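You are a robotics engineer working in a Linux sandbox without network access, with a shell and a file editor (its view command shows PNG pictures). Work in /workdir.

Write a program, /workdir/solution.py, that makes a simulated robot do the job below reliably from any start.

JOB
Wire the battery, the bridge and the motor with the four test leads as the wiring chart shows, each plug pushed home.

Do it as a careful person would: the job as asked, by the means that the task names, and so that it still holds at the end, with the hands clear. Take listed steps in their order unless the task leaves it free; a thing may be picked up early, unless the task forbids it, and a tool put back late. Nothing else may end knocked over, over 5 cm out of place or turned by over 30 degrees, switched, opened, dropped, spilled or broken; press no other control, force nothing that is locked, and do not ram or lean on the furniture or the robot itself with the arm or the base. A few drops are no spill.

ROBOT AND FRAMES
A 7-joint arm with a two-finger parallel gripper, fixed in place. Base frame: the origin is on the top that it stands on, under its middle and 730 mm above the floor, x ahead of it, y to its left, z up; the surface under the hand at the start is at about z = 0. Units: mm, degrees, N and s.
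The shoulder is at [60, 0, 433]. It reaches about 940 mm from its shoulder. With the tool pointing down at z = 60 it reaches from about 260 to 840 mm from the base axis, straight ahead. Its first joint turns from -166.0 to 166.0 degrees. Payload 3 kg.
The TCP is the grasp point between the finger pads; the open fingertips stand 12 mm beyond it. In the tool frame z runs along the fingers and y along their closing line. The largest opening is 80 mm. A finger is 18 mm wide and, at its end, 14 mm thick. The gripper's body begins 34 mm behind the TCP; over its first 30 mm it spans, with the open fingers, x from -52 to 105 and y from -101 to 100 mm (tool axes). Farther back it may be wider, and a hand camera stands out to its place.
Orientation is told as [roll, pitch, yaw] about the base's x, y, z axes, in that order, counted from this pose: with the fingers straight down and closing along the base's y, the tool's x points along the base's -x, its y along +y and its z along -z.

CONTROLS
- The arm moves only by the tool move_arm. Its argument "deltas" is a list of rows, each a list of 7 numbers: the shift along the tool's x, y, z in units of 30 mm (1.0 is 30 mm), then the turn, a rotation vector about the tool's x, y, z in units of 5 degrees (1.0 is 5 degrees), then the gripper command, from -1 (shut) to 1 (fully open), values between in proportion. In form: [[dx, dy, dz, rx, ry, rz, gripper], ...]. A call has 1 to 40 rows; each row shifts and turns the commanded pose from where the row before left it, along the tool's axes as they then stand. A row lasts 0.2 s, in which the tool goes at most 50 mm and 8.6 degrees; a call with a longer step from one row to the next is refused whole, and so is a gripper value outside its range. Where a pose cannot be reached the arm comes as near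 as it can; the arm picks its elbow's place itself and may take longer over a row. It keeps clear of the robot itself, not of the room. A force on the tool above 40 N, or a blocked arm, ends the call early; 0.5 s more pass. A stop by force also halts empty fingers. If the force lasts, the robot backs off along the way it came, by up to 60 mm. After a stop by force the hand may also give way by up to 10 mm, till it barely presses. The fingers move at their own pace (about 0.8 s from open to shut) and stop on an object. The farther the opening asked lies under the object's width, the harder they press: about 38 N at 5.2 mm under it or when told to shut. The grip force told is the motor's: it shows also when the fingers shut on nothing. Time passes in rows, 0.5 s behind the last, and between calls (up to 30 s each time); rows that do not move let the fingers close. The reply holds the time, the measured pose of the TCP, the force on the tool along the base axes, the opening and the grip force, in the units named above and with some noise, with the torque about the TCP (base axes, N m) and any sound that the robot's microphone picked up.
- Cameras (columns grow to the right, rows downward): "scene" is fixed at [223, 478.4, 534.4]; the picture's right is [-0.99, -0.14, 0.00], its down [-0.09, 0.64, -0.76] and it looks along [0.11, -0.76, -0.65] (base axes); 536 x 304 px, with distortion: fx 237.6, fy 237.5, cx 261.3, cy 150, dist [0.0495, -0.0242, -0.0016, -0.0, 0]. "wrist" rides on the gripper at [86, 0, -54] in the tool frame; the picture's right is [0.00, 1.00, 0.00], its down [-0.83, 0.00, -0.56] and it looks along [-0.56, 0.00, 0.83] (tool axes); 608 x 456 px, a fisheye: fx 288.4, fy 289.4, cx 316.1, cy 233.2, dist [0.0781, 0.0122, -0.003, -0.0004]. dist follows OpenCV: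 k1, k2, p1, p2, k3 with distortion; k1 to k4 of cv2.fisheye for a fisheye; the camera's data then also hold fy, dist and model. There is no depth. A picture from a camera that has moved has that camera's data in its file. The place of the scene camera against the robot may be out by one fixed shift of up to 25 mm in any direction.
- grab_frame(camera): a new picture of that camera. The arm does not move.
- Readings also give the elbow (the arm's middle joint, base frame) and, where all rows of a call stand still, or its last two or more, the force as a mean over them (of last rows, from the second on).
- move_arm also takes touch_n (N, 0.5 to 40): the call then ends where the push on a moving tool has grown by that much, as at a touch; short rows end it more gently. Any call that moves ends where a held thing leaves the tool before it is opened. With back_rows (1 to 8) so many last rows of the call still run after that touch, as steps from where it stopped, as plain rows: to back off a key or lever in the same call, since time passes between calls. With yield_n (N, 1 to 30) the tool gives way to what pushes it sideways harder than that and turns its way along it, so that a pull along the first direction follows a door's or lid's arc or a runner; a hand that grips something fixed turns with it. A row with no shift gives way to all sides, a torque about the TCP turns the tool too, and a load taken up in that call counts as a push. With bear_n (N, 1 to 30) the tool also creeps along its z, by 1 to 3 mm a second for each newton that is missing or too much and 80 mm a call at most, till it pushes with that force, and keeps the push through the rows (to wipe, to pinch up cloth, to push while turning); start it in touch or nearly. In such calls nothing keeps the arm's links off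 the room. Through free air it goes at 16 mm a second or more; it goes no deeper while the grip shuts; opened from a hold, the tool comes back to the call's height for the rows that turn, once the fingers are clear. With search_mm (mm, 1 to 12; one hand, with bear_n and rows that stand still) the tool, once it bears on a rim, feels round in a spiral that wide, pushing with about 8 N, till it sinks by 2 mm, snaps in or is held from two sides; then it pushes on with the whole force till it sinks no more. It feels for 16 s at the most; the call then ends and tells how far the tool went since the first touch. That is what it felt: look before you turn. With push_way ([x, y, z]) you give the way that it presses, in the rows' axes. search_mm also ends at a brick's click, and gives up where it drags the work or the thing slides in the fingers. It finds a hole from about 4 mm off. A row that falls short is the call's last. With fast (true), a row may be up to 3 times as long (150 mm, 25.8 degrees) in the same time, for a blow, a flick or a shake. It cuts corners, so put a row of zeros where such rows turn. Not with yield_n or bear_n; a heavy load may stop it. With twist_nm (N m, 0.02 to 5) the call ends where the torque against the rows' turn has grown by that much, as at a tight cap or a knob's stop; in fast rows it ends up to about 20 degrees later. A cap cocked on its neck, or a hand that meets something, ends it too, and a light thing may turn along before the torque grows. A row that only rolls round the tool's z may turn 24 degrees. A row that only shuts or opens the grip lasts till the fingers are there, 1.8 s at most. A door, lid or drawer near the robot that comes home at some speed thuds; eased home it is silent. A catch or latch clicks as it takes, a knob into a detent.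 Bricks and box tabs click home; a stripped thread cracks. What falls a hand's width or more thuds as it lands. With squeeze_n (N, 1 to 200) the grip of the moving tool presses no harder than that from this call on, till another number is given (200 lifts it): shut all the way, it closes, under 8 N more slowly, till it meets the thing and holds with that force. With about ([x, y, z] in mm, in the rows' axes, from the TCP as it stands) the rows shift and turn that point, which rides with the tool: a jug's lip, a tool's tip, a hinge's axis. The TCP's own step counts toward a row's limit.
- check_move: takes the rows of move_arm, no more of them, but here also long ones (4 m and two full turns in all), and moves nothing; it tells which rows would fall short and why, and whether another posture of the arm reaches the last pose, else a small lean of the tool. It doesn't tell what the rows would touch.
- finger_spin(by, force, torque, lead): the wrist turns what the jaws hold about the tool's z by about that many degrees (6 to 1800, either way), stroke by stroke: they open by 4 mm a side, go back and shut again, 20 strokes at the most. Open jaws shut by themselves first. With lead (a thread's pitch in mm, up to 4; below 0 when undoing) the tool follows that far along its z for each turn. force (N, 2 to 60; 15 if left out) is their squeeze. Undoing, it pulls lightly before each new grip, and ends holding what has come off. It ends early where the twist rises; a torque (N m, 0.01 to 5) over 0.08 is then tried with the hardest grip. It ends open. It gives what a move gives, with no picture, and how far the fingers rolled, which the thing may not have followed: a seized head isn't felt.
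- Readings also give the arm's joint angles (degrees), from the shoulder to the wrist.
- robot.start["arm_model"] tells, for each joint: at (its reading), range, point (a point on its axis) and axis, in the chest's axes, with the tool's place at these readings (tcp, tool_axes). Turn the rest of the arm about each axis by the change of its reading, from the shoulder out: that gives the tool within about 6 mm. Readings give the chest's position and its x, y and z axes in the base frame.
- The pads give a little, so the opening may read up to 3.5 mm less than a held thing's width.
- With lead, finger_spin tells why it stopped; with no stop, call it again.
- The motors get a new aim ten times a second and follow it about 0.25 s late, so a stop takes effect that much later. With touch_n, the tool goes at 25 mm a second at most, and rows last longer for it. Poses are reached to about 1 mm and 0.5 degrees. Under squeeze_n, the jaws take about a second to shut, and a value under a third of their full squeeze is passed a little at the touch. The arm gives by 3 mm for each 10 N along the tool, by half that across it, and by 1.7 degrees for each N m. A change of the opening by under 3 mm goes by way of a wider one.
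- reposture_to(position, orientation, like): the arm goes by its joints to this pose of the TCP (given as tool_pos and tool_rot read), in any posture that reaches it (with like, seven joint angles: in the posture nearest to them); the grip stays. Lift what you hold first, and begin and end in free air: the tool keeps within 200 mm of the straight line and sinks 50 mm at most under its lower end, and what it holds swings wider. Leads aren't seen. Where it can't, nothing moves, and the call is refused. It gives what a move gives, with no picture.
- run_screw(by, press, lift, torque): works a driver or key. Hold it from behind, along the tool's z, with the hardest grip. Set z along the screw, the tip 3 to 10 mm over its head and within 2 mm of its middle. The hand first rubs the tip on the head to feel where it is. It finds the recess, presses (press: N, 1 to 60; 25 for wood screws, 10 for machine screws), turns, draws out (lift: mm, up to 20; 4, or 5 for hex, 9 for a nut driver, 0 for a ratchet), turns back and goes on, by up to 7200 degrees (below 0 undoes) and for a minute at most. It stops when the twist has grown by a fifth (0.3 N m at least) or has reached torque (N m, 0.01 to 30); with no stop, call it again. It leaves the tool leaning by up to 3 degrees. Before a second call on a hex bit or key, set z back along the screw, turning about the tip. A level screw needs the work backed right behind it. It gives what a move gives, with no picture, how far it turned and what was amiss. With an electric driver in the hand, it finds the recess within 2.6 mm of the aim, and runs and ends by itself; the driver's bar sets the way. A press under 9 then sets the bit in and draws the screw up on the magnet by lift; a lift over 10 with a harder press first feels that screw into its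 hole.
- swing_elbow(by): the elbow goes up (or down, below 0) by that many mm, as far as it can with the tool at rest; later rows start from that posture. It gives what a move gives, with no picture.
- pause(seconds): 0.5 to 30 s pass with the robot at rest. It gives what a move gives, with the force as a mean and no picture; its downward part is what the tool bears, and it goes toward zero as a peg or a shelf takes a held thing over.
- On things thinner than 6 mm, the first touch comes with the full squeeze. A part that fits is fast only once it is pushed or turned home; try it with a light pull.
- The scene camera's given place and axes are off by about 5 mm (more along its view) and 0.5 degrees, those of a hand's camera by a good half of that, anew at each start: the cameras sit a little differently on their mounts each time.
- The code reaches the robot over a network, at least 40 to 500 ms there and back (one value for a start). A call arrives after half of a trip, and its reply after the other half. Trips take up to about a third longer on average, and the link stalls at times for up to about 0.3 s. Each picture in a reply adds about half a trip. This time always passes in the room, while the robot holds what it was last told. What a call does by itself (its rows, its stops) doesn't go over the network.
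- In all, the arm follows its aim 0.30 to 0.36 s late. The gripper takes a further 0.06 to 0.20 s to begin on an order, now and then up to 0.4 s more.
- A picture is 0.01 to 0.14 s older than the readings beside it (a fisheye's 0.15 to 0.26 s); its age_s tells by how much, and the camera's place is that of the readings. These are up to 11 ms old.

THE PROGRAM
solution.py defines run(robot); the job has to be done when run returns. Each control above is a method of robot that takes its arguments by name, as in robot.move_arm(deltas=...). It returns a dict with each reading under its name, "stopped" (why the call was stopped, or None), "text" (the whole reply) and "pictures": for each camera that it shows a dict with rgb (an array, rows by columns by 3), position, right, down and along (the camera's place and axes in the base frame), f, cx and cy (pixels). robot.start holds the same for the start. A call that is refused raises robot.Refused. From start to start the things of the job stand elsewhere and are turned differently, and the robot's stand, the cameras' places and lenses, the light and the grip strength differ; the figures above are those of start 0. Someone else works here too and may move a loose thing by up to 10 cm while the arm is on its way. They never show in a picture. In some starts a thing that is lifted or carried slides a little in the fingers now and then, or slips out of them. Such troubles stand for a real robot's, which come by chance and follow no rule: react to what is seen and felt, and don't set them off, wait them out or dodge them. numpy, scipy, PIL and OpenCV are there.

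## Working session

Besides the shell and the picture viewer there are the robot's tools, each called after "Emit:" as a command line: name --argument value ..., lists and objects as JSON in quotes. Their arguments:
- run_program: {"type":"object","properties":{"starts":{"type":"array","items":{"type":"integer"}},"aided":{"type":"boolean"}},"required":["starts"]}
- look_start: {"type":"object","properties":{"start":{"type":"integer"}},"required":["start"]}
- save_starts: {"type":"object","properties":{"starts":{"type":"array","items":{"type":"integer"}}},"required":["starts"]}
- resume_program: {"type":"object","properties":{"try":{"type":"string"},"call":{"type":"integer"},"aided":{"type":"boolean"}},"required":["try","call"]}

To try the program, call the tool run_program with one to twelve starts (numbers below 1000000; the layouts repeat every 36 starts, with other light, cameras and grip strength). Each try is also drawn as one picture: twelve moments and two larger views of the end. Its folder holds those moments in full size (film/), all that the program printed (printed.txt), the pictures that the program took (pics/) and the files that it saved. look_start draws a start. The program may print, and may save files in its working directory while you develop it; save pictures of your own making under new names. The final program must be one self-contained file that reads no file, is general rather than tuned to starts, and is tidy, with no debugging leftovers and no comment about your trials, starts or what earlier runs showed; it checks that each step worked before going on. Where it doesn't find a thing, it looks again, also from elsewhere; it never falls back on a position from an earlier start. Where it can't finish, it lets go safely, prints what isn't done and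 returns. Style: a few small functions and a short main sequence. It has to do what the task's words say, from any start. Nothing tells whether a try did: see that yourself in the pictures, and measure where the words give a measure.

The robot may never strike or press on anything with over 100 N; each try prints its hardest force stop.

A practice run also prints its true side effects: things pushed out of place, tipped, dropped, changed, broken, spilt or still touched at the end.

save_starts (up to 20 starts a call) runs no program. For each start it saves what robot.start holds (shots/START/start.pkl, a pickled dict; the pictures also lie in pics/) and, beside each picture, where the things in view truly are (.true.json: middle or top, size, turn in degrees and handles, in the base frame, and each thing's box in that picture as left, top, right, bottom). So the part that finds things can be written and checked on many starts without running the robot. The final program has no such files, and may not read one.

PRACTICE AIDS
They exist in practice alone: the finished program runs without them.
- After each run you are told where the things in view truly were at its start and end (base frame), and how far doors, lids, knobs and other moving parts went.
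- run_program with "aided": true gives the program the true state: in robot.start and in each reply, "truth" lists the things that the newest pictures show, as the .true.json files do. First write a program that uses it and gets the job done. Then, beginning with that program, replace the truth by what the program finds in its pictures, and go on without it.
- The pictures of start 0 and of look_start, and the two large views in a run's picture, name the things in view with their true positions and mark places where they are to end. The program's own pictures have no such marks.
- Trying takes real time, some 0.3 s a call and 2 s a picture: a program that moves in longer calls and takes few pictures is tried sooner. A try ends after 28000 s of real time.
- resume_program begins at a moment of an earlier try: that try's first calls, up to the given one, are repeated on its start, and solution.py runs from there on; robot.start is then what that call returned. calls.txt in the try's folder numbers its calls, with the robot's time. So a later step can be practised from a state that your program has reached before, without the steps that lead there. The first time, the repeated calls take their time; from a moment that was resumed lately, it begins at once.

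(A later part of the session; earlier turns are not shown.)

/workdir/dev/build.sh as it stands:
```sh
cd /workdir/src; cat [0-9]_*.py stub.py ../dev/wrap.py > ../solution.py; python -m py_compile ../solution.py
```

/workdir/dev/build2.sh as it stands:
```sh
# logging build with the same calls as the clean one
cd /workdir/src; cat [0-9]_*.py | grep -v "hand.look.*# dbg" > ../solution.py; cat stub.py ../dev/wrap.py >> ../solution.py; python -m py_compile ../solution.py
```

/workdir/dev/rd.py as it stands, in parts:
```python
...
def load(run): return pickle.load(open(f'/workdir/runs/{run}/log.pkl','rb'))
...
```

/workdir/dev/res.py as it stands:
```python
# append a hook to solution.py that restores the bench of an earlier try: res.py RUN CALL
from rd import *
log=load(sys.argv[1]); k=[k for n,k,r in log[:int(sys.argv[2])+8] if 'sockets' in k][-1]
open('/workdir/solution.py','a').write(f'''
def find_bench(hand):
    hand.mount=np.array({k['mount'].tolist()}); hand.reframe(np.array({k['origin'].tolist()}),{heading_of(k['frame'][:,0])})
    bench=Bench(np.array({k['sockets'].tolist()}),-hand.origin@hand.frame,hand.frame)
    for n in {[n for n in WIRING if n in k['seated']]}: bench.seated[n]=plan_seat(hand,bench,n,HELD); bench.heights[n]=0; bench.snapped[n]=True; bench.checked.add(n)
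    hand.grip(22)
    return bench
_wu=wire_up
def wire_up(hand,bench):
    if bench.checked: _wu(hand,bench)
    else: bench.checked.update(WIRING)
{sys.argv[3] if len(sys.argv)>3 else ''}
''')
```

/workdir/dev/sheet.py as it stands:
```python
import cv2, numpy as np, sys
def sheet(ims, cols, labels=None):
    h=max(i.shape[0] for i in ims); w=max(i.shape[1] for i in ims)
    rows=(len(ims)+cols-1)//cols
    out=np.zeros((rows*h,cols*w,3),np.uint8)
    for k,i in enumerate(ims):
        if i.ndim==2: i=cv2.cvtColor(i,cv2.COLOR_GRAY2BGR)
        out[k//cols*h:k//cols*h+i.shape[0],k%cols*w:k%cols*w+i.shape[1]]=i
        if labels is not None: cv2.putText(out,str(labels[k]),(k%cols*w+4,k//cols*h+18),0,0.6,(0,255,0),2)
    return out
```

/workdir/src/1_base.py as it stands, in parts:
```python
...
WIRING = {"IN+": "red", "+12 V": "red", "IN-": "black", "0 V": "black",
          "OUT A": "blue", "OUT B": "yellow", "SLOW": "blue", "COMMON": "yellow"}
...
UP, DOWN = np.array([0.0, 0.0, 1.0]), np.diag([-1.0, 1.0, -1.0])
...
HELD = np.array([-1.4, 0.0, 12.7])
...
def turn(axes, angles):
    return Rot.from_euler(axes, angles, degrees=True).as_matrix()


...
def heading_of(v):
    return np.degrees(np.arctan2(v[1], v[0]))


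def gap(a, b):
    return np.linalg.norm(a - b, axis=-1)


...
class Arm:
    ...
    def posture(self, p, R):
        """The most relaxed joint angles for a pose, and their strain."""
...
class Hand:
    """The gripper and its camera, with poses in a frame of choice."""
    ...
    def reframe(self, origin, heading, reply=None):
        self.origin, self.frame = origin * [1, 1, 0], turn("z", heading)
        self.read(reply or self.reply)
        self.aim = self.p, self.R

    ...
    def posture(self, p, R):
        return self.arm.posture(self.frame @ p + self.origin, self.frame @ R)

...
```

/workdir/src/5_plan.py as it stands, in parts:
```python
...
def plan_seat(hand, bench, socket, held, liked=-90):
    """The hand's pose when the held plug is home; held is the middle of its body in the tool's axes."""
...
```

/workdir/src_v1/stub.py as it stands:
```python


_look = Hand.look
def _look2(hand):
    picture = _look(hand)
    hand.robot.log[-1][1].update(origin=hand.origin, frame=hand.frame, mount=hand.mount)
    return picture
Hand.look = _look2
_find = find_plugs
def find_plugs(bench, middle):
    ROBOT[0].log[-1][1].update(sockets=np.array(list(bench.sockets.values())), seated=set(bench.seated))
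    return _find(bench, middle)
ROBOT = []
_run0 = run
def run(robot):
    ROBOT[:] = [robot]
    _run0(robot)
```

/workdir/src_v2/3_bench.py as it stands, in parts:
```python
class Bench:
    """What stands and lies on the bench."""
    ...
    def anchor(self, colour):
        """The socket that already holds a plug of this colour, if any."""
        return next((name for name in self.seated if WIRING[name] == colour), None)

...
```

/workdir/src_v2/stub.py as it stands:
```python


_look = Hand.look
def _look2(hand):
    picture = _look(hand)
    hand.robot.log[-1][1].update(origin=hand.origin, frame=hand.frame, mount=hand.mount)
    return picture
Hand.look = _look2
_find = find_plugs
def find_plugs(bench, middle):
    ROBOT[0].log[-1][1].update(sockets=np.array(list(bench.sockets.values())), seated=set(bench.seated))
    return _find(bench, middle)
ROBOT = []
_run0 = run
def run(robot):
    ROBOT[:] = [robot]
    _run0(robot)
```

View /workdir/runs/026_start127/film.png

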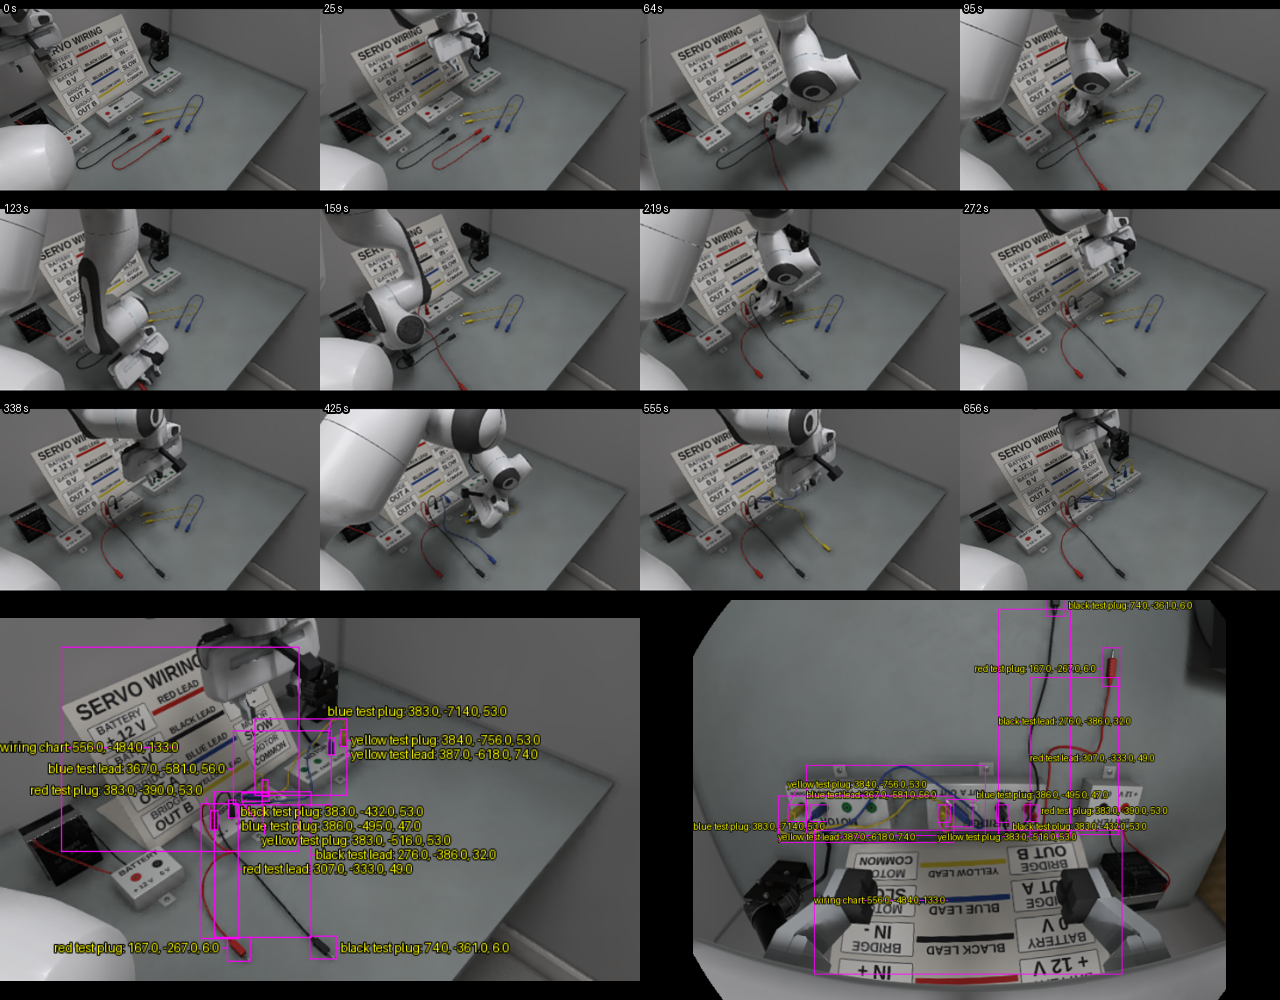

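```bash
cd /workdir/dev; python - <<'EOF'
from rd import *
np.set_printoptions(suppress=True,linewidth=200,precision=1)
log=load('025_start127'); k=[k for n,k,r in log if 'sockets' in k][-1]
print((k['sockets']@k['frame'].T+k['origin']).T)
for run in ('025_start127','026_start127'):
    log=load(run); last=None
    for i,(n,k,r) in enumerate(log):
        if 'tool_pos' in r: last=r
        if r.get('truth') and last['width']<13 and (i>250 or run[2]=='6') and i<290:
            R=turn('xyz',last['tool_rot'])@DOWN
            t=min((t for t in r['truth'] if 'yellow test plug' in t['name']),key=lambda t:gap(np.array(t['centre']),np.array(last['tool_pos'])))
            print(run[:3],i,n[:4],np.array(t['centre']),(np.array(t['centre'])-last['tool_pos'])@R,t['tilt'],t['yaw'])
EOF
cd ..; sh dev/build.sh; cd dev; python res.py 025_start127 243 'SNUG={-100:0}'
```

```text
[[ 382.4  382.5  382.7  382.8  383.1  383.1  383.3  383.4  383.4  383.6]
 [-221.6 -263.6 -389.9 -431.9 -473.9 -515.9 -630.4 -672.4 -714.4 -756.5]
 [  40.7   40.7   40.7   40.7   41.2   41.2   40.7   40.7   40.7   40.7]]
025 254 move [  76. -495.    6.] [ 0.7  0.  15.1] 90 -95.0
025 255 move [  76. -495.  120.] [ 0.8 -0.2 14.7] 90 -95.0
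025 256 repo [ 212. -622.  125.] [ 0.7  0.3 14.9] 52 -94.0
025 257 repo [ 352. -756.  138.] [ 0.4  0.3 14.9] 0 -89.0
025 258 move [ 383. -757.  112.] [ 0.6 -0.  14.7] 0 -89.0
025 259 move [ 383. -757.   88.] [ 1.1 -0.  14.4] 0 -89.0
025 260 move [ 374. -759.   77.] [ 0.8  0.5 14.4] 0 -89.0
025 261 move [ 373. -758.   67.] [ 0.6  0.2 14.8] 0 -89.0
025 262 move [ 374. -758.   69.] [ 0.6  0.2 14.5] 0 -89.0
025 263 move [ 384. -756.   72.] [ 0.2  0.3 14.6] 0 -89.0
025 264 move [ 383. -756.   70.] [ 0.8  0.4 14.3] 0 -89.0
025 265 move [ 383. -755.   62.] [ 0.9  0.3 14.6] 1 -90.0
025 266 move [ 383. -755.   59.] [ 0.8  0.1 14.8] 1 -90.0
025 267 move [ 380. -754.   69.] [ 0.4  0.  14.4] 1 -90.0
025 268 move [ 386. -756.   74.] [ 0.2 -0.1 15. ] 4 -90.0
025 269 move [ 383. -757.   72.] [ 0.9 -0.4 14.8] 4 -90.0
025 270 move [ 381. -755.   64.] [ 0.3 -0.2 14.2] 4 -90.0
025 271 move [ 381. -755.   58.] [ 0.5  0.  14.4] 5 -90.0
025 274 move [ 383. -754.   58.] [-8.4 -0.9 13.5] 5 -94.0
025 275 move [ 384. -754.   58.] [-8.4 -0.4 13.8] 4 -93.0
026 12 move [  77. -492.    6.] [-0.1 -0.  14.2] 90 -95.0
026 13 grab [  77. -492.    6.] [-0.1 -0.  14.2] 90 -95.0
026 14 move [  77. -492.  119.] [-0.5  0.1 14.5] 92 -95.0
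026 15 repo [ 217. -615.  125.] [-0.8  0.  14.2] 48 -100.0
026 16 repo [ 353. -746.  139.] [ 0.6 -0.3 14. ] 6 -110.0
026 17 move [ 383. -756.  113.] [ 0.5  0.4 14.6] 6 -110.0
026 18 move [ 383. -756.   90.] [ 0.2  0.1 14.3] 6 -110.0
026 19 move [ 374. -760.   77.] [ 0.8  0.4 14.3] 6 -110.0
026 20 grab [ 374. -760.   77.] [ 0.8  0.4 14.3] 6 -110.0
026 21 move [ 375. -759.   67.] [ 0.1  0.4 14.5] 6 -110.0
026 22 move [ 377. -764.   68.] [ 0.8  0.2 13.9] 6 -110.0
026 23 move [ 383. -757.   71.] [ 0.8 -0.2 14.5] 6 -109.0
026 24 grab [ 383. -757.   72.] [ 0.1 -0.2 13.8] 6 -109.0
026 25 move [ 383. -756.   70.] [ 1.1  0.3 14.2] 6 -109.0
026 26 move [ 383. -757.   67.] [ 0.4 -0.4 13.9] 6 -109.0
026 27 move [ 382. -755.   71.] [ 0.8 -0.5 14.8] 6 -109.0
026 28 move [ 383. -755.   72.] [ 0.7  0.2 14.2] 3 -110.0
026 29 move [ 384. -757.   71.] [ 0.2  0.4 14.4] 3 -110.0
026 30 move [ 384. -757.   66.] [ 0.8  0.3 14. ] 3 -110.0
026 31 move [ 384. -758.   73.] [ 0.5  0.3 14.8] 3 -110.0
026 32 move [ 382. -756.   72.] [ 1.   0.4 13.8] 10 -110.0
026 33 move [ 382. -756.   70.] [ 0.4  0.4 13.9] 9 -110.0
026 34 move [ 383. -756.   67.] [ 0.4  0.4 14.1] 9 -110.0
026 35 move [ 382. -755.   72.] [ 0.6 -0.2 13.9] 10 -110.0
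026 36 move [ 384. -757.   73.] [ 0.5  0.1 13.6] 1 -110.0
026 37 move [ 385. -756.   71.] [ 1.   0.2 14.3] 1 -110.0
026 38 move [ 384. -756.   65.] [ 0.1 -0.2 14.3] 1 -110.0
026 39 move [ 388. -757.   75.] [ 0.4 -0.6 14. ] 1 -110.0
026 40 move [ 393. -763.   77.] [ 0.7  0.1 14.1] 6 -110.0
026 41 grab [ 393. -763.   77.] [ 0.7  0.1 14.1] 6 -110.0
026 42 move [ 393. -763.   67.] [ 0.3  0.4 14.4] 6 -110.0
026 43 move [ 393. -757.   67.] [ 0.7 -0.4 14.4] 6 -110.0
026 44 move [ 384. -756.   71.] [ 0.6 -0.3 14.9] 4 -110.0
026 45 move [ 383. -757.   70.] [ 0.5 -0.  13.7] 4 -110.0
026 46 move [ 385. -757.   60.] [ 0.1 -0.1 14.5] 4 -110.0
026 47 move [ 384. -757.   53.] [ 1.3 -0.7 14.4] 4 -110.0
```

Emit:
resume_program --try "025_start127" --call 243 --aided true

```text
start 127: the program ran to its end; ended at 635 s after 49 calls; force stops 0; side effects: none; picture: runs/027_start127/film.png
truly, at the start (base frame, mm): red test lead middle [193.0, -359.0, 2.0]; red test plug middle [159.0, -477.0, 6.0], turned 174.0 degrees; red test plug middle [200.0, -481.0, 6.0], turned 174.0 degrees; black test lead middle [282.0, -278.0, 2.0]; black test plug middle [252.0, -397.0, 6.0], turned 176.0 degrees; black test plug middle [293.0, -400.0, 6.0], turned 176.0 degrees; blue test lead middle [190.0, -672.0, 3.0]; blue test plug middle [131.0, -565.0, 6.0], turned 19.0 degrees; blue test plug middle [172.0, -552.0, 6.0], turned 20.0 degrees; yellow test lead middle [221.0, -604.0, 3.0]; yellow test plug middle [262.0, -489.0, 6.0], turned -29.0 degrees; yellow test plug middle [299.0, -509.0, 6.0], turned -29.0 degrees; wiring chart middle [556.0, -484.0, 133.0], turned -86.0 degrees
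truly, at the end (base frame, mm): red test lead middle [307.0, -333.0, 49.0]; red test plug middle [167.0, -267.0, 6.0], turned 89.0 degrees; red test plug middle [383.0, -390.0, 53.0], turned 130.0 degrees; black test lead middle [276.0, -386.0, 32.0]; black test plug middle [74.0, -361.0, 6.0], turned -67.0 degrees; black test plug middle [383.0, -432.0, 53.0], turned 130.0 degrees; blue test lead middle [367.0, -581.0, 57.0]; blue test plug middle [383.0, -714.0, 53.0], turned -90.0 degrees; blue test plug middle [386.0, -495.0, 47.0], turned -135.0 degrees; yellow test lead middle [388.0, -617.0, 74.0]; yellow test plug middle [383.0, -516.0, 53.0], turned 140.0 degrees; yellow test plug middle [384.0, -756.0, 53.0], turned -99.0 degrees; wiring chart middle [556.0, -484.0, 133.0], turned -86.0 degrees
```

```bash
cd /workdir/runs/027_start127; grep -n "reach\|push\|harder\|height\|brush" trace.txt | cut -c1-250; cd /workdir; python dev/final.py; cd dev; python - <<'EOF'
from rd import *
import types
np.set_printoptions(suppress=True,linewidth=200,precision=1)
X=np.array([0,42,168,210,252,294,408,450,492,534.])
st=load('025_start127')[0][2]
# rows seen so far: (+12 V, direction)
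rows=[((222,y),0) for y in (183,233,283,333,383)]+[((x,-222),-90) for x in (183,233,283,333,383)]+[((-114,428),45),((-78,393),45),((428,114),-45),((393,149),-45),((392,78),-45),((322,8),-45),((357,43),-45),((463,149),-45)]
for o,h in rows:
    hand=Hand(types.SimpleNamespace(start=st)); hand.reframe(np.array([*o,0.]),h)
    bench=Bench(np.c_[X,0*X,0*X+40],-hand.origin@hand.frame,hand.frame); out=[]
    for n in WIRING:
        p,R=plan_seat(hand,bench,n,HELD,-90 if bench.anchor(WIRING[n]) else -48); out.append(f"{heading_of(R[:,0]):.0f}/{hand.posture(p-6*UP,R)[1]:.1f}")
        bench.seated[n]=None
    print(o,h,*out)
EOF
```

```text
27:brush -0.5
32:push 0 0 0 15.1 15.1 
37:push -3.5 0 0 14.4 14.4 
42:push 3.5 0 0 15.5 15.5 
48:push -5 1.2 0 7.2 0.7 snap
54:height COMMON [-0.8] 0.0
unused {'__init__', '_', 'run'}
undefined set()
1021 lines; longest 127 over 130: 0
(222, 183) 0 -50/0.2 -40/1.0 -50/0.2 -50/0.7 -50/0.2 -50/0.1 -90/0.3 -80/0.2
(222, 233) 0 -50/0.3 -40/0.7 -50/0.2 -70/1.2 -50/0.2 -50/0.2 -90/0.3 -80/0.2
(222, 283) 0 -50/0.3 -40/0.5 -50/0.3 -70/1.0 -50/0.2 -50/0.2 -90/0.3 -80/0.3
(222, 333) 0 -50/0.3 -60/0.9 -50/0.3 -80/1.2 -50/0.2 -50/0.2 -90/0.3 -80/0.9
(222, 383) 0 -50/0.3 -80/1.4 -50/0.3 -80/1.2 -50/0.2 -50/0.2 -90/0.3 -90/0.6
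(183, -222) -90 -50/0.1 -60/0.9 -50/0.1 -80/1.0 -50/0.1 -50/0.1 -90/0.2 -100/0.3
(233, -222) -90 -50/0.2 -60/0.8 -50/0.1 -80/1.0 -50/0.1 -50/0.1 -90/0.2 -100/0.3
(283, -222) -90 -50/0.2 -70/1.0 -50/0.2 -80/0.9 -50/0.1 -50/0.1 -90/0.2 -100/0.5
(333, -222) -90 -50/0.2 -80/1.2 -50/0.2 -80/0.9 -50/0.2 -50/0.1 -90/0.3 -100/1.1
(383, -222) -90 -50/0.3 -90/1.4 -50/0.2 -80/0.9 -50/0.2 -50/0.2 -90/0.5 -100/3.0
(-114, 428) 45 -50/0.3 -80/1.3 -50/0.3 -80/1.2 -50/0.2 -50/0.2 -90/0.4 -100/2.2
(-78, 393) 45 -50/0.3 -80/1.3 -50/0.3 -80/1.1 -50/0.2 -50/0.2 -90/0.3 -100/0.5
(428, 114) -45 -50/0.3 -90/2.0 -50/0.3 -80/1.1 -50/0.2 -50/0.2 -90/0.3 -90/0.7
(393, 149) -45 -50/0.4 -70/1.3 -50/0.3 -80/1.3 -50/0.3 -50/0.2 -90/0.4 -80/0.2
(392, 78) -45 -50/0.3 -60/0.9 -50/0.2 -80/1.1 -50/0.2 -50/0.2 -90/0.3 -80/1.7
(322, 8) -45 -50/0.2 -50/1.1 -50/0.2 -70/1.2 -50/0.2 -50/0.1 -90/0.3 -80/0.4
(357, 43) -45 -50/0.3 -50/0.8 -50/0.2 -70/1.0 -50/0.2 -50/0.2 -90/0.3 -80/0.7
(463, 149) -45 -50/0.3 -80/1.3 -50/0.3 -80/1.1 -50/0.2 -50/0.2 -90/0.3 -100/0.7
```

```bash
cd /workdir/dev; cat > lastins.py <<'EOF'
# the pictures of the last inspection round of some tries, cropped round the plug
import cv2, numpy as np, sys, glob
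from sheet import sheet
ims=[];names=[]
for run in sys.argv[1:]:
    for f in sorted(glob.glob(f'/workdir/runs/{run}/pics/*_wrist.png'))[-8:]:
        im=cv2.imread(f)[170:330,236:396]; ims.append(cv2.resize((255*(im/255)**0.7).astype(np.uint8)[::-1,::-1],None,fx=1.0,fy=1.0)); names.append(run[9:]+'/'+f[-13:-10])
cv2.imwrite('a.png',sheet(ims,8,names))
EOF
python lastins.py 024_start121 024_start125
```

```text
(no output)
```

View /workdir/dev/a.png

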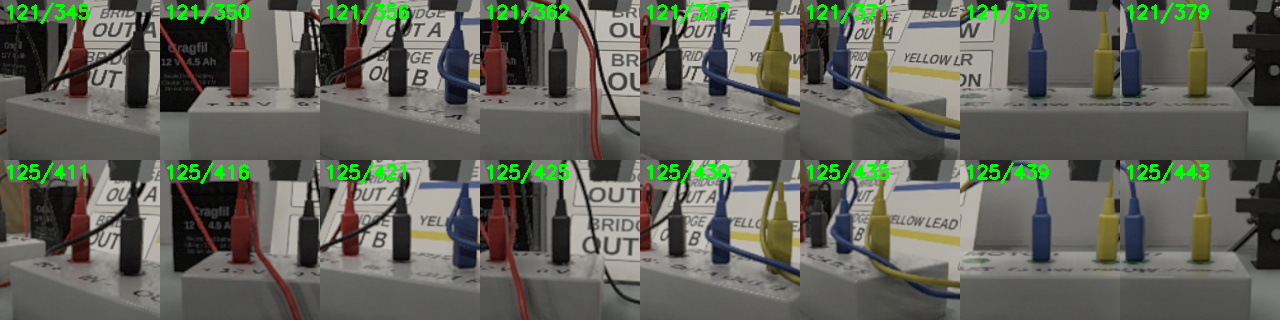

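Emit:
run_program --starts '[132,133,134,135,136,137,138,139,140,141,142,143]' --aided false

```text
start 132: the program ran to its end; ended at 718 s after 351 calls; force stops 0; side effects: none; picture: runs/028_start132/film.png
truly, at the start (base frame, mm): red test lead middle [299.0, 65.0, 2.0]; red test plug middle [414.0, 22.0, 6.0], turned -100.0 degrees; red test plug middle [421.0, 64.0, 6.0], turned -100.0 degrees; black test lead middle [237.0, 131.0, 3.0]; black test plug middle [347.0, 172.0, 6.0], turned -60.0 degrees; black test plug middle [336.0, 209.0, 6.0], turned -56.0 degrees; blue test lead middle [591.0, 98.0, 2.0]; blue test plug middle [474.0, 118.0, 6.0], turned 78.0 degrees; blue test plug middle [483.0, 159.0, 6.0], turned 78.0 degrees; yellow test lead middle [683.0, 183.0, 2.0]; yellow test plug middle [569.0, 137.0, 6.0], turned 102.0 degrees; yellow test plug middle [561.0, 179.0, 6.0], turned 102.0 degrees
truly, at the end (base frame, mm): red test lead middle [311.0, 266.0, 53.0]; red test plug middle [222.0, 283.0, 53.0], turned 49.0 degrees; red test plug middle [390.0, 283.0, 53.0], turned -129.0 degrees; black test lead middle [349.0, 262.0, 54.0]; black test plug middle [432.0, 283.0, 53.0], turned -139.0 degrees; black test plug middle [264.0, 283.0, 53.0], turned -70.0 degrees; blue test lead middle [583.0, 304.0, 74.0]; blue test plug middle [474.0, 283.0, 53.0], turned -140.0 degrees; blue test plug middle [714.0, 283.0, 53.0], turned 1.0 degrees; yellow test lead middle [616.0, 303.0, 75.0]; yellow test plug middle [516.0, 283.0, 53.0], turned -128.0 degrees; yellow test plug middle [756.0, 283.0, 53.0], turned 10.0 degrees; wiring chart middle [531.0, 476.0, 133.0], turned -1.0 degrees

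start 133: the program ran to its end; ended at 688 s after 329 calls; force stops 0; side effects: none; picture: runs/028_start133/film.png
truly, at the start (base frame, mm): red test lead middle [342.0, -129.0, 4.0]; red test plug middle [365.0, -241.0, 6.0], turned -148.0 degrees; red test plug middle [416.0, -237.0, 6.0], turned -155.0 degrees; black test lead middle [386.0, -140.0, 2.0]; black test plug middle [471.0, -227.0, 6.0], turned -125.0 degrees; black test plug middle [496.0, -193.0, 6.0], turned -127.0 degrees; blue test lead middle [559.0, -437.0, 2.0]; blue test plug middle [462.0, -362.0, 6.0], turned 43.0 degrees; blue test plug middle [493.0, -334.0, 6.0], turned 43.0 degrees; yellow test lead middle [689.0, -343.0, 2.0]; yellow test plug middle [572.0, -307.0, 6.0], turned 63.0 degrees; yellow test plug middle [591.0, -270.0, 6.0], turned 63.0 degrees; wiring chart middle [721.0, 10.0, 133.0], turned -47.0 degrees
truly, at the end (base frame, mm): red test lead middle [441.0, 19.0, 53.0]; red test plug middle [392.0, 78.0, 53.0], turned 75.0 degrees; red test plug middle [511.0, -40.0, 53.0], turned 176.0 degrees; black test lead middle [487.0, 14.0, 60.0]; black test plug middle [541.0, -70.0, 53.0], turned 175.0 degrees; black test plug middle [422.0, 49.0, 53.0], turned -35.0 degrees; blue test lead middle [640.0, -179.0, 66.0]; blue test plug middle [740.0, -269.0, 53.0], turned -135.0 degrees; blue test plug middle [571.0, -100.0, 53.0], turned 175.0 degrees; yellow test lead middle [655.0, -213.0, 63.0]; yellow test plug middle [600.0, -129.0, 53.0], turned -175.0 degrees; yellow test plug middle [770.0, -299.0, 53.0], turned 145.0 degrees; wiring chart middle [721.0, 10.0, 133.0], turned -47.0 degrees

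start 134: the program ran to its end; ended at 670 s after 327 calls; force stops 0; side effects: none; picture: runs/028_start134/film.png
truly, at the start (base frame, mm): red test lead middle [343.0, 227.0, 2.0]; red test plug middle [461.0, 194.0, 6.0], turned -95.0 degrees; red test plug middle [465.0, 236.0, 6.0], turned -96.0 degrees; black test lead middle [241.0, 278.0, 2.0]; black test plug middle [363.0, 269.0, 6.0], turned -84.0 degrees; black test plug middle [358.0, 311.0, 6.0], turned -84.0 degrees; blue test lead middle [775.0, 249.0, 2.0]; blue test plug middle [655.0, 227.0, 6.0], turned 91.0 degrees; blue test plug middle [654.0, 269.0, 6.0], turned 91.0 degrees; yellow test lead middle [662.0, 248.0, 3.0]; yellow test plug middle [545.0, 219.0, 6.0], turned 94.0 degrees; yellow test plug middle [542.0, 261.0, 6.0], turned 94.0 degrees; wiring chart middle [532.0, 571.0, 133.0], turned 2.0 degrees
truly, at the end (base frame, mm): red test lead middle [302.0, 366.0, 48.0]; red test plug middle [390.0, 383.0, 53.0], turned -140.0 degrees; red test plug middle [222.0, 383.0, 53.0], turned 10.0 degrees; black test lead middle [335.0, 404.0, 57.0]; black test plug middle [432.0, 383.0, 53.0], turned -140.0 degrees; black test plug middle [264.0, 383.0, 53.0], turned 10.0 degrees; blue test lead middle [576.0, 388.0, 65.0]; blue test plug middle [714.0, 383.0, 53.0], turned -89.0 degrees; blue test plug middle [474.0, 383.0, 53.0], turned -139.0 degrees; yellow test lead middle [615.0, 387.0, 73.0]; yellow test plug middle [756.0, 383.0, 53.0], turned -89.0 degrees; yellow test plug middle [516.0, 383.0, 53.0], turned -130.0 degrees; wiring chart middle [532.0, 571.0, 133.0], turned 2.0 degrees

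start 135: the program ran to its end; ended at 656 s after 317 calls; force stops 0; side effects: none; picture: runs/028_start135/film.png
truly, at the start (base frame, mm): red test lead middle [385.0, 181.0, 2.0]; red test plug middle [506.0, 204.0, 6.0], turned -69.0 degrees; red test plug middle [491.0, 243.0, 6.0], turned -69.0 degrees; black test lead middle [197.0, 291.0, 2.0]; black test plug middle [317.0, 281.0, 6.0], turned -90.0 degrees; black test plug middle [317.0, 323.0, 6.0], turned -90.0 degrees; blue test lead middle [573.0, 55.0, 2.0]; blue test plug middle [457.0, 94.0, 6.0], turned 62.0 degrees; blue test plug middle [477.0, 131.0, 6.0], turned 62.0 degrees; yellow test lead middle [709.0, 273.0, 2.0]; yellow test plug middle [590.0, 242.0, 6.0], turned 95.0 degrees; yellow test plug middle [586.0, 284.0, 6.0], turned 95.0 degrees; wiring chart middle [530.0, 572.0, 133.0], turned -1.0 degrees
truly, at the end (base frame, mm): red test lead middle [313.0, 370.0, 54.0]; red test plug middle [390.0, 383.0, 53.0], turned -140.0 degrees; red test plug middle [222.0, 383.0, 53.0], turned -79.0 degrees; black test lead middle [337.0, 406.0, 57.0]; black test plug middle [432.0, 383.0, 53.0], turned -140.0 degrees; black test plug middle [264.0, 383.0, 53.0], turned 10.0 degrees; blue test lead middle [575.0, 389.0, 65.0]; blue test plug middle [714.0, 383.0, 53.0], turned -90.0 degrees; blue test plug middle [474.0, 383.0, 53.0], turned -150.0 degrees; yellow test lead middle [616.0, 391.0, 73.0]; yellow test plug middle [516.0, 383.0, 53.0], turned -140.0 degrees; yellow test plug middle [756.0, 383.0, 53.0], turned 0.0 degrees; wiring chart middle [530.0, 572.0, 133.0], turned -1.0 degrees

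start 136: the program ran to its end; ended at 861 s after 396 calls; force stops 0; side effects: none; picture: runs/028_start136/film.png
truly, at the start (base frame, mm): red test lead middle [96.0, 376.0, 2.0]; red test plug middle [218.0, 384.0, 6.0], turned -76.0 degrees; red test plug middle [208.0, 425.0, 6.0], turned -76.0 degrees; black test lead middle [-26.0, 324.0, 2.0]; black test plug middle [24.0, 436.0, 6.0], turned -19.0 degrees; black test plug middle [-16.0, 446.0, 6.0], turned -14.0 degrees; blue test lead middle [334.0, 633.0, 3.0]; blue test plug middle [313.0, 518.0, 6.0], turned 160.0 degrees; blue test plug middle [286.0, 518.0, 6.0], turned 163.0 degrees; yellow test lead middle [257.0, 601.0, 2.0]; yellow test plug middle [188.0, 500.0, 6.0], turned 136.0 degrees; yellow test plug middle [158.0, 529.0, 6.0], turned 135.0 degrees
truly, at the end (base frame, mm): red test lead middle [-43.0, 468.0, 51.0]; red test plug middle [-114.0, 428.0, 53.0], turned 145.0 degrees; red test plug middle [5.0, 547.0, 53.0], turned -85.0 degrees; black test lead middle [-15.0, 532.0, 73.0]; black test plug middle [35.0, 576.0, 53.0], turned -85.0 degrees; black test plug middle [-84.0, 457.0, 53.0], turned -36.0 degrees; blue test lead middle [143.0, 667.0, 67.0]; blue test plug middle [234.0, 776.0, 53.0], turned 45.0 degrees; blue test plug middle [64.0, 606.0, 53.0], turned -85.0 degrees; yellow test lead middle [162.0, 710.0, 74.0]; yellow test plug middle [94.0, 636.0, 53.0], turned -95.0 degrees; yellow test plug middle [264.0, 806.0, 53.0], turned 35.0 degrees; wiring chart middle [-73.0, 723.0, 133.0], turned 44.0 degrees

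start 137: the program ran to its end; ended at 621 s after 297 calls; force stops 0; side effects: none; picture: runs/028_start137/film.png
truly, at the start (base frame, mm): red test lead middle [156.0, -268.0, 2.0]; red test plug middle [169.0, -390.0, 6.0], turned -164.0 degrees; red test plug middle [210.0, -378.0, 6.0], turned -164.0 degrees; black test lead middle [289.0, -217.0, 2.0]; black test plug middle [270.0, -336.0, 6.0], turned 176.0 degrees; black test plug middle [312.0, -339.0, 6.0], turned 176.0 degrees; blue test lead middle [90.0, -573.0, 2.0]; blue test plug middle [118.0, -454.0, 6.0], turned -23.0 degrees; blue test plug middle [157.0, -471.0, 6.0], turned -23.0 degrees; yellow test lead middle [261.0, -702.0, 2.0]; yellow test plug middle [264.0, -580.0, 6.0], turned -11.0 degrees; yellow test plug middle [306.0, -588.0, 6.0], turned -11.0 degrees; wiring chart middle [572.0, -422.0, 133.0], turned -92.0 degrees
truly, at the end (base frame, mm): red test lead middle [367.0, -266.0, 52.0]; red test plug middle [383.0, -172.0, 53.0], turned -70.0 degrees; red test plug middle [383.0, -340.0, 53.0], turned 141.0 degrees; black test lead middle [406.0, -287.0, 57.0]; black test plug middle [383.0, -382.0, 53.0], turned 130.0 degrees; black test plug middle [383.0, -214.0, 53.0], turned -80.0 degrees; blue test lead middle [382.0, -530.0, 66.0]; blue test plug middle [383.0, -664.0, 53.0], turned -179.0 degrees; blue test plug middle [383.0, -424.0, 53.0], turned 130.0 degrees; yellow test lead middle [390.0, -562.0, 68.0]; yellow test plug middle [383.0, -466.0, 53.0], turned 140.0 degrees; yellow test plug middle [383.0, -706.0, 53.0], turned -81.0 degrees; wiring chart middle [572.0, -422.0, 133.0], turned -92.0 degrees

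start 138: the program ran to its end; ended at 800 s after 338 calls; force stops 0; side effects: none; picture: runs/028_start138/film.png
truly, at the start (base frame, mm): red test lead middle [-25.0, 256.0, 2.0]; red test plug middle [69.0, 335.0, 6.0], turned -40.0 degrees; red test plug middle [37.0, 362.0, 6.0], turned -40.0 degrees; black test lead middle [-23.0, 374.0, 2.0]; black test plug middle [85.0, 431.0, 6.0], turned -52.0 degrees; black test plug middle [59.0, 465.0, 6.0], turned -52.0 degrees; blue test lead middle [314.0, 487.0, 2.0]; blue test plug middle [255.0, 380.0, 6.0], turned 141.0 degrees; blue test plug middle [222.0, 406.0, 6.0], turned 141.0 degrees; yellow test lead middle [300.0, 638.0, 2.0]; yellow test plug middle [189.0, 587.0, 6.0], turned 105.0 degrees; yellow test plug middle [178.0, 627.0, 6.0], turned 105.0 degrees; wiring chart middle [-71.0, 713.0, 133.0], turned 42.0 degrees
truly, at the end (base frame, mm): red test lead middle [-39.0, 478.0, 54.0]; red test plug middle [-114.0, 428.0, 53.0], turned 55.0 degrees; red test plug middle [5.0, 547.0, 53.0], turned -84.0 degrees; black test lead middle [-28.0, 510.0, 55.0]; black test plug middle [-84.0, 457.0, 53.0], turned 145.0 degrees; black test plug middle [35.0, 576.0, 53.0], turned -105.0 degrees; blue test lead middle [141.0, 685.0, 70.0]; blue test plug middle [234.0, 776.0, 53.0], turned -44.0 degrees; blue test plug middle [64.0, 606.0, 53.0], turned -104.0 degrees; yellow test lead middle [157.0, 712.0, 67.0]; yellow test plug middle [94.0, 636.0, 53.0], turned -95.0 degrees; yellow test plug middle [264.0, 806.0, 53.0], turned 36.0 degrees; wiring chart middle [-71.0, 713.0, 133.0], turned 42.0 degrees

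start 139: the program ran to its end; ended at 769 s after 332 calls; force stops 0; side effects: none; picture: runs/028_start139/film.png
truly, at the start (base frame, mm): red test lead middle [262.0, 141.0, 2.0]; red test plug middle [384.0, 127.0, 6.0], turned -86.0 degrees; red test plug middle [381.0, 169.0, 6.0], turned -86.0 degrees; black test lead middle [380.0, 299.0, 2.0]; black test plug middle [470.0, 217.0, 6.0], turned -124.0 degrees; black test plug middle [493.0, 252.0, 6.0], turned -124.0 degrees; blue test lead middle [596.0, 203.0, 2.0]; blue test plug middle [510.0, 117.0, 6.0], turned 125.0 degrees; blue test plug middle [486.0, 152.0, 6.0], turned 125.0 degrees; yellow test lead middle [708.0, 268.0, 3.0]; yellow test plug middle [586.0, 261.0, 6.0], turned 83.0 degrees; yellow test plug middle [590.0, 304.0, 6.0], turned 83.0 degrees; wiring chart middle [506.0, 566.0, 133.0], turned 5.0 degrees
truly, at the end (base frame, mm): red test lead middle [300.0, 374.0, 50.0]; red test plug middle [390.0, 383.0, 53.0], turned -140.0 degrees; black test lead middle [335.0, 405.0, 57.0]; black test plug middle [432.0, 383.0, 53.0], turned -140.0 degrees; black test plug middle [264.0, 383.0, 53.0], turned 10.0 degrees; blue test lead middle [580.0, 380.0, 66.0]; blue test plug middle [714.0, 383.0, 53.0], turned -91.0 degrees; blue test plug middle [474.0, 383.0, 53.0], turned -140.0 degrees; yellow test lead middle [613.0, 390.0, 68.0]; yellow test plug middle [516.0, 383.0, 53.0], turned -130.0 degrees; yellow test plug middle [756.0, 382.0, 53.0], turned 0.0 degrees; wiring chart middle [506.0, 566.0, 133.0], turned 5.0 degrees

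start 140: the program ran to its end; ended at 771 s after 323 calls; force stops 0; side effects: none; picture: runs/028_start140/film.png
truly, at the start (base frame, mm): red test lead middle [100.0, 283.0, 2.0]; red test plug middle [153.0, 393.0, 6.0], turned -16.0 degrees; red test plug middle [113.0, 405.0, 6.0], turned -16.0 degrees; black test lead middle [29.0, 430.0, 2.0]; black test plug middle [144.0, 475.0, 6.0], turned -59.0 degrees; black test plug middle [122.0, 511.0, 6.0], turned -59.0 degrees; blue test lead middle [349.0, 472.0, 2.0]; blue test plug middle [261.0, 387.0, 6.0], turned 124.0 degrees; blue test plug middle [237.0, 422.0, 6.0], turned 124.0 degrees; yellow test lead middle [345.0, 611.0, 2.0]; yellow test plug middle [242.0, 545.0, 6.0], turned 113.0 degrees; yellow test plug middle [226.0, 583.0, 6.0], turned 113.0 degrees
truly, at the end (base frame, mm): red test lead middle [-27.0, 497.0, 56.0]; red test plug middle [5.0, 547.0, 53.0], turned -86.0 degrees; black test lead middle [-16.0, 500.0, 51.0]; black test plug middle [35.0, 576.0, 53.0], turned -95.0 degrees; blue test lead middle [141.0, 689.0, 70.0]; blue test plug middle [234.0, 776.0, 53.0], turned -45.0 degrees; blue test plug middle [64.0, 606.0, 53.0], turned -105.0 degrees; yellow test lead middle [164.0, 702.0, 74.0]; yellow test plug middle [264.0, 806.0, 53.0], turned -55.0 degrees; yellow test plug middle [94.0, 636.0, 53.0], turned -95.0 degrees; wiring chart middle [-46.0, 766.0, 133.0], turned 43.0 degrees

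start 141: the program ran to its end; ended at 1073 s after 583 calls; force stops 0; side effects: none; picture: runs/028_start141/film.png
truly, at the start (base frame, mm): red test lead middle [307.0, -99.0, 2.0]; red test plug middle [318.0, -221.0, 6.0], turned -165.0 degrees; red test plug middle [359.0, -210.0, 6.0], turned -165.0 degrees; black test lead middle [382.0, -35.0, 3.0]; black test plug middle [399.0, -151.0, 6.0], turned -170.0 degrees; black test plug middle [440.0, -144.0, 6.0], turned -170.0 degrees; blue test lead middle [489.0, -376.0, 2.0]; blue test plug middle [411.0, -281.0, 6.0], turned 29.0 degrees; blue test plug middle [448.0, -261.0, 6.0], turned 29.0 degrees; yellow test lead middle [698.0, -330.0, 2.0]; yellow test plug middle [593.0, -283.0, 6.0], turned 69.0 degrees; yellow test plug middle [608.0, -243.0, 6.0], turned 69.0 degrees
truly, at the end (base frame, mm): red test lead middle [446.0, 1.0, 52.0]; red test plug middle [393.0, 78.0, 53.0], turned -15.0 degrees; red test plug middle [511.0, -40.0, 53.0], turned 175.0 degrees; black test lead middle [487.0, 17.0, 55.0]; black test plug middle [541.0, -70.0, 53.0], turned 175.0 degrees; black test plug middle [422.0, 49.0, 53.0], turned -35.0 degrees; blue test lead middle [661.0, -168.0, 69.0]; blue test plug middle [740.0, -269.0, 53.0], turned -135.0 degrees; blue test plug middle [571.0, -100.0, 53.0], turned 175.0 degrees; yellow test lead middle [691.0, -195.0, 75.0]; yellow test plug middle [600.0, -129.0, 53.0], turned -174.0 degrees; yellow test plug middle [770.0, -299.0, 53.0], turned -133.0 degrees; wiring chart middle [718.0, 19.0, 133.0], turned -46.0 degrees

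start 142: the program ran to its end; ended at 729 s after 356 calls; force stops 0; side effects: none; picture: runs/028_start142/film.png
truly, at the start (base frame, mm): red test lead middle [155.0, -164.0, 2.0]; red test plug middle [143.0, -286.0, 6.0], turned -176.0 degrees; red test plug middle [185.0, -283.0, 6.0], turned -176.0 degrees; black test lead middle [218.0, -273.0, 2.0]; black test plug middle [208.0, -396.0, 6.0], turned -170.0 degrees; black test plug middle [249.0, -389.0, 6.0], turned -170.0 degrees; blue test lead middle [182.0, -579.0, 2.0]; blue test plug middle [110.0, -481.0, 6.0], turned 27.0 degrees; blue test plug middle [147.0, -462.0, 6.0], turned 25.0 degrees; yellow test lead middle [181.0, -673.0, 4.0]; yellow test plug middle [172.0, -551.0, 6.0], turned -7.0 degrees; yellow test plug middle [216.0, -555.0, 6.0], turned -3.0 degrees; wiring chart middle [524.0, -455.0, 133.0], turned -91.0 degrees
truly, at the end (base frame, mm): red test lead middle [317.0, -314.0, 54.0]; red test plug middle [333.0, -222.0, 53.0], turned -79.0 degrees; red test plug middle [333.0, -390.0, 53.0], turned 130.0 degrees; black test lead middle [353.0, -334.0, 57.0]; black test plug middle [333.0, -432.0, 53.0], turned 131.0 degrees; black test plug middle [333.0, -264.0, 53.0], turned -80.0 degrees; blue test lead middle [339.0, -578.0, 65.0]; blue test plug middle [334.0, -714.0, 53.0], turned -179.0 degrees; blue test plug middle [333.0, -474.0, 53.0], turned 130.0 degrees; yellow test lead middle [336.0, -615.0, 73.0]; yellow test plug middle [334.0, -756.0, 53.0], turned 170.0 degrees; yellow test plug middle [333.0, -516.0, 53.0], turned 140.0 degrees; wiring chart middle [524.0, -455.0, 133.0], turned -91.0 degrees

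start 143: the program ran to its end; ended at 814 s after 427 calls; force stops 0; side effects: none; picture: runs/028_start143/film.png
truly, at the start (base frame, mm): red test lead middle [81.0, 417.0, 7.0]; red test plug middle [200.0, 437.0, 6.0], turned -71.0 degrees; red test plug middle [187.0, 477.0, 6.0], turned -71.0 degrees; black test lead middle [17.0, 344.0, 2.0]; black test plug middle [79.0, 450.0, 6.0], turned -20.0 degrees; black test plug middle [39.0, 464.0, 6.0], turned -20.0 degrees; blue test lead middle [365.0, 649.0, 2.0]; blue test plug middle [331.0, 532.0, 6.0], turned 154.0 degrees; blue test plug middle [294.0, 550.0, 6.0], turned 154.0 degrees; yellow test lead middle [256.0, 701.0, 2.0]; yellow test plug middle [196.0, 610.0, 6.0], turned 159.0 degrees; yellow test plug middle [157.0, 625.0, 6.0], turned 159.0 degrees
truly, at the end (base frame, mm): red test lead middle [-35.0, 478.0, 51.0]; red test plug middle [-114.0, 428.0, 53.0], turned 54.0 degrees; red test plug middle [5.0, 547.0, 53.0], turned -85.0 degrees; black test lead middle [-28.0, 510.0, 55.0]; black test plug middle [-84.0, 458.0, 53.0], turned 145.0 degrees; black test plug middle [34.0, 576.0, 53.0], turned -94.0 degrees; blue test lead middle [132.0, 681.0, 66.0]; blue test plug middle [234.0, 776.0, 53.0], turned -44.0 degrees; blue test plug middle [64.0, 606.0, 53.0], turned -94.0 degrees; yellow test lead middle [167.0, 706.0, 74.0]; yellow test plug middle [94.0, 636.0, 53.0], turned -84.0 degrees; yellow test plug middle [264.0, 805.0, 53.0], turned 126.0 degrees; wiring chart middle [-40.0, 759.0, 133.0], turned 44.0 degrees
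```

```bash
cd /workdir; cp solution.py dev/final_v3.py; rm -rf src_v3; cp -r src src_v3; cd dev; python lastins.py 028_start139 028_start140 028_start141; python - <<'EOF'
import cv2, numpy as np, glob
from sheet import sheet
F=sorted(glob.glob('/workdir/runs/028_start141/pics/*_wrist.png'))[6:-8]
print(len(F))
ims=[cv2.resize((255*(cv2.imread(f)/255)**0.7).astype(np.uint8),None,fx=0.33,fy=0.33,interpolation=cv2.INTER_AREA) for f in F]
cv2.imwrite('b.png',sheet(ims,9,[f[-13:-10] for f in F]))
EOF
```

```text
55
```

View /workdir/dev/a.png

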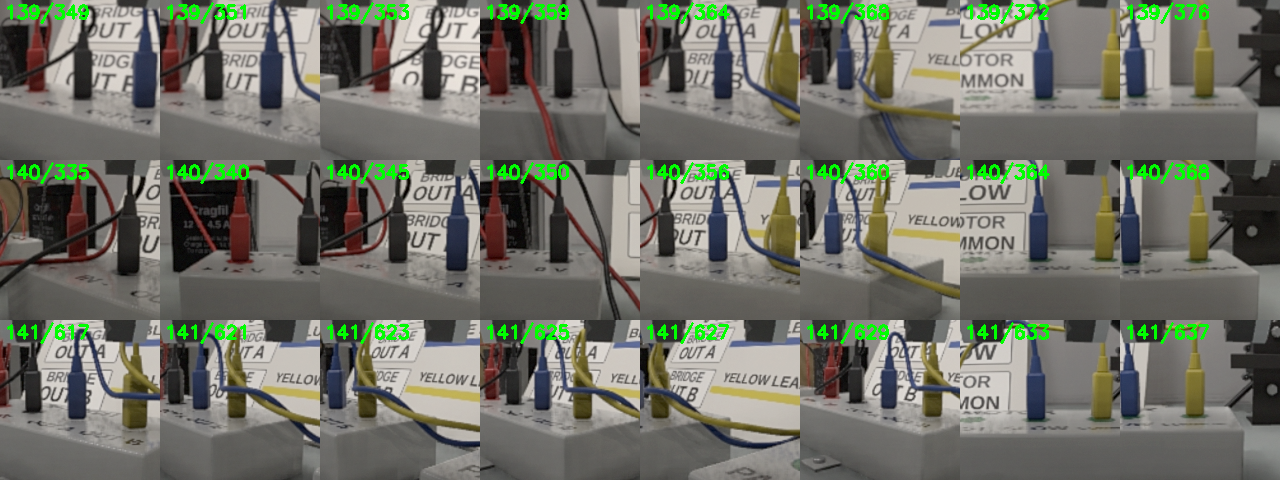

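View /workdir/dev/b.png

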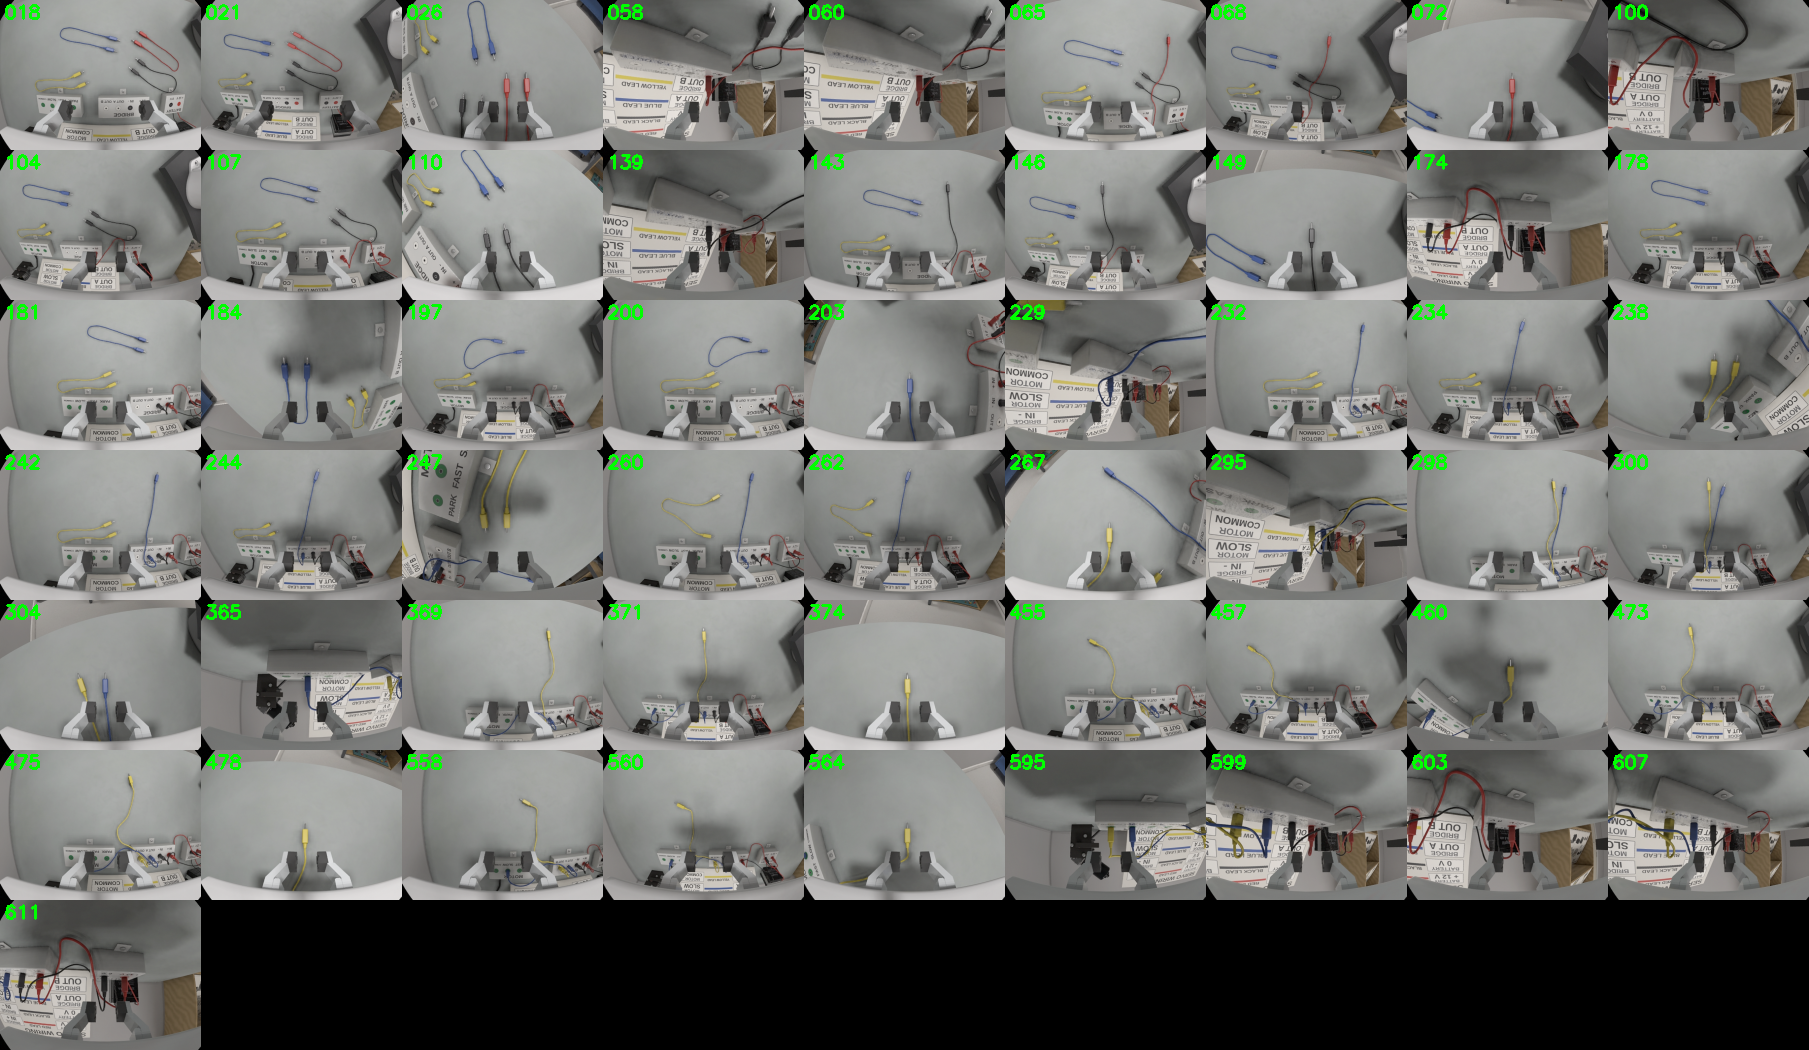

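```bash
cd /workdir; sh dev/build2.sh; cat dev/tr.py
```

```text
import sys,re
# condensed trace: only blocks that are not plain successes, unless -a
every='-a' in sys.argv
for r in [a for a in sys.argv[1:] if a!='-a']:
    print('---',r); blocks=[]; n='0'
    for l in open(f'/workdir/runs/{r}/trace.txt'):
        l=l.strip()
        if l[:1].isdigit():
            n=l.split()[0]
            if 'stopped' in l and 'changed by as much' not in l and blocks: blocks[-1].append('!'+n+l[l.index('] ',l.index(' q[')):][1:45])
            continue
        l=re.sub(r'np.float64|(?<=\.\d\d)\d+|\.(?=[ \]])','',l); l=re.sub(r' +',' ',l).replace('[ ','[').replace(' ]',']').replace(', ',',')
        if l.startswith('=='): blocks.append([f'{n}{l[2:]}'])
        elif blocks and not l.startswith(('plugs','hscore')) and not (l.startswith('close') and float(l.split()[-1])>.75 and not every): blocks[-1].append(l.replace('TROUBLE','T:').replace('push 0 0 0','push').replace('height ','h '))
    for b in blocks:
        t='|'.join(b)
        if every or 'T:' in t or '!' in t or 'harder' in t or 'rescue' in t or 'wide' in t or t.count('push')>2: print(t[:420])
```

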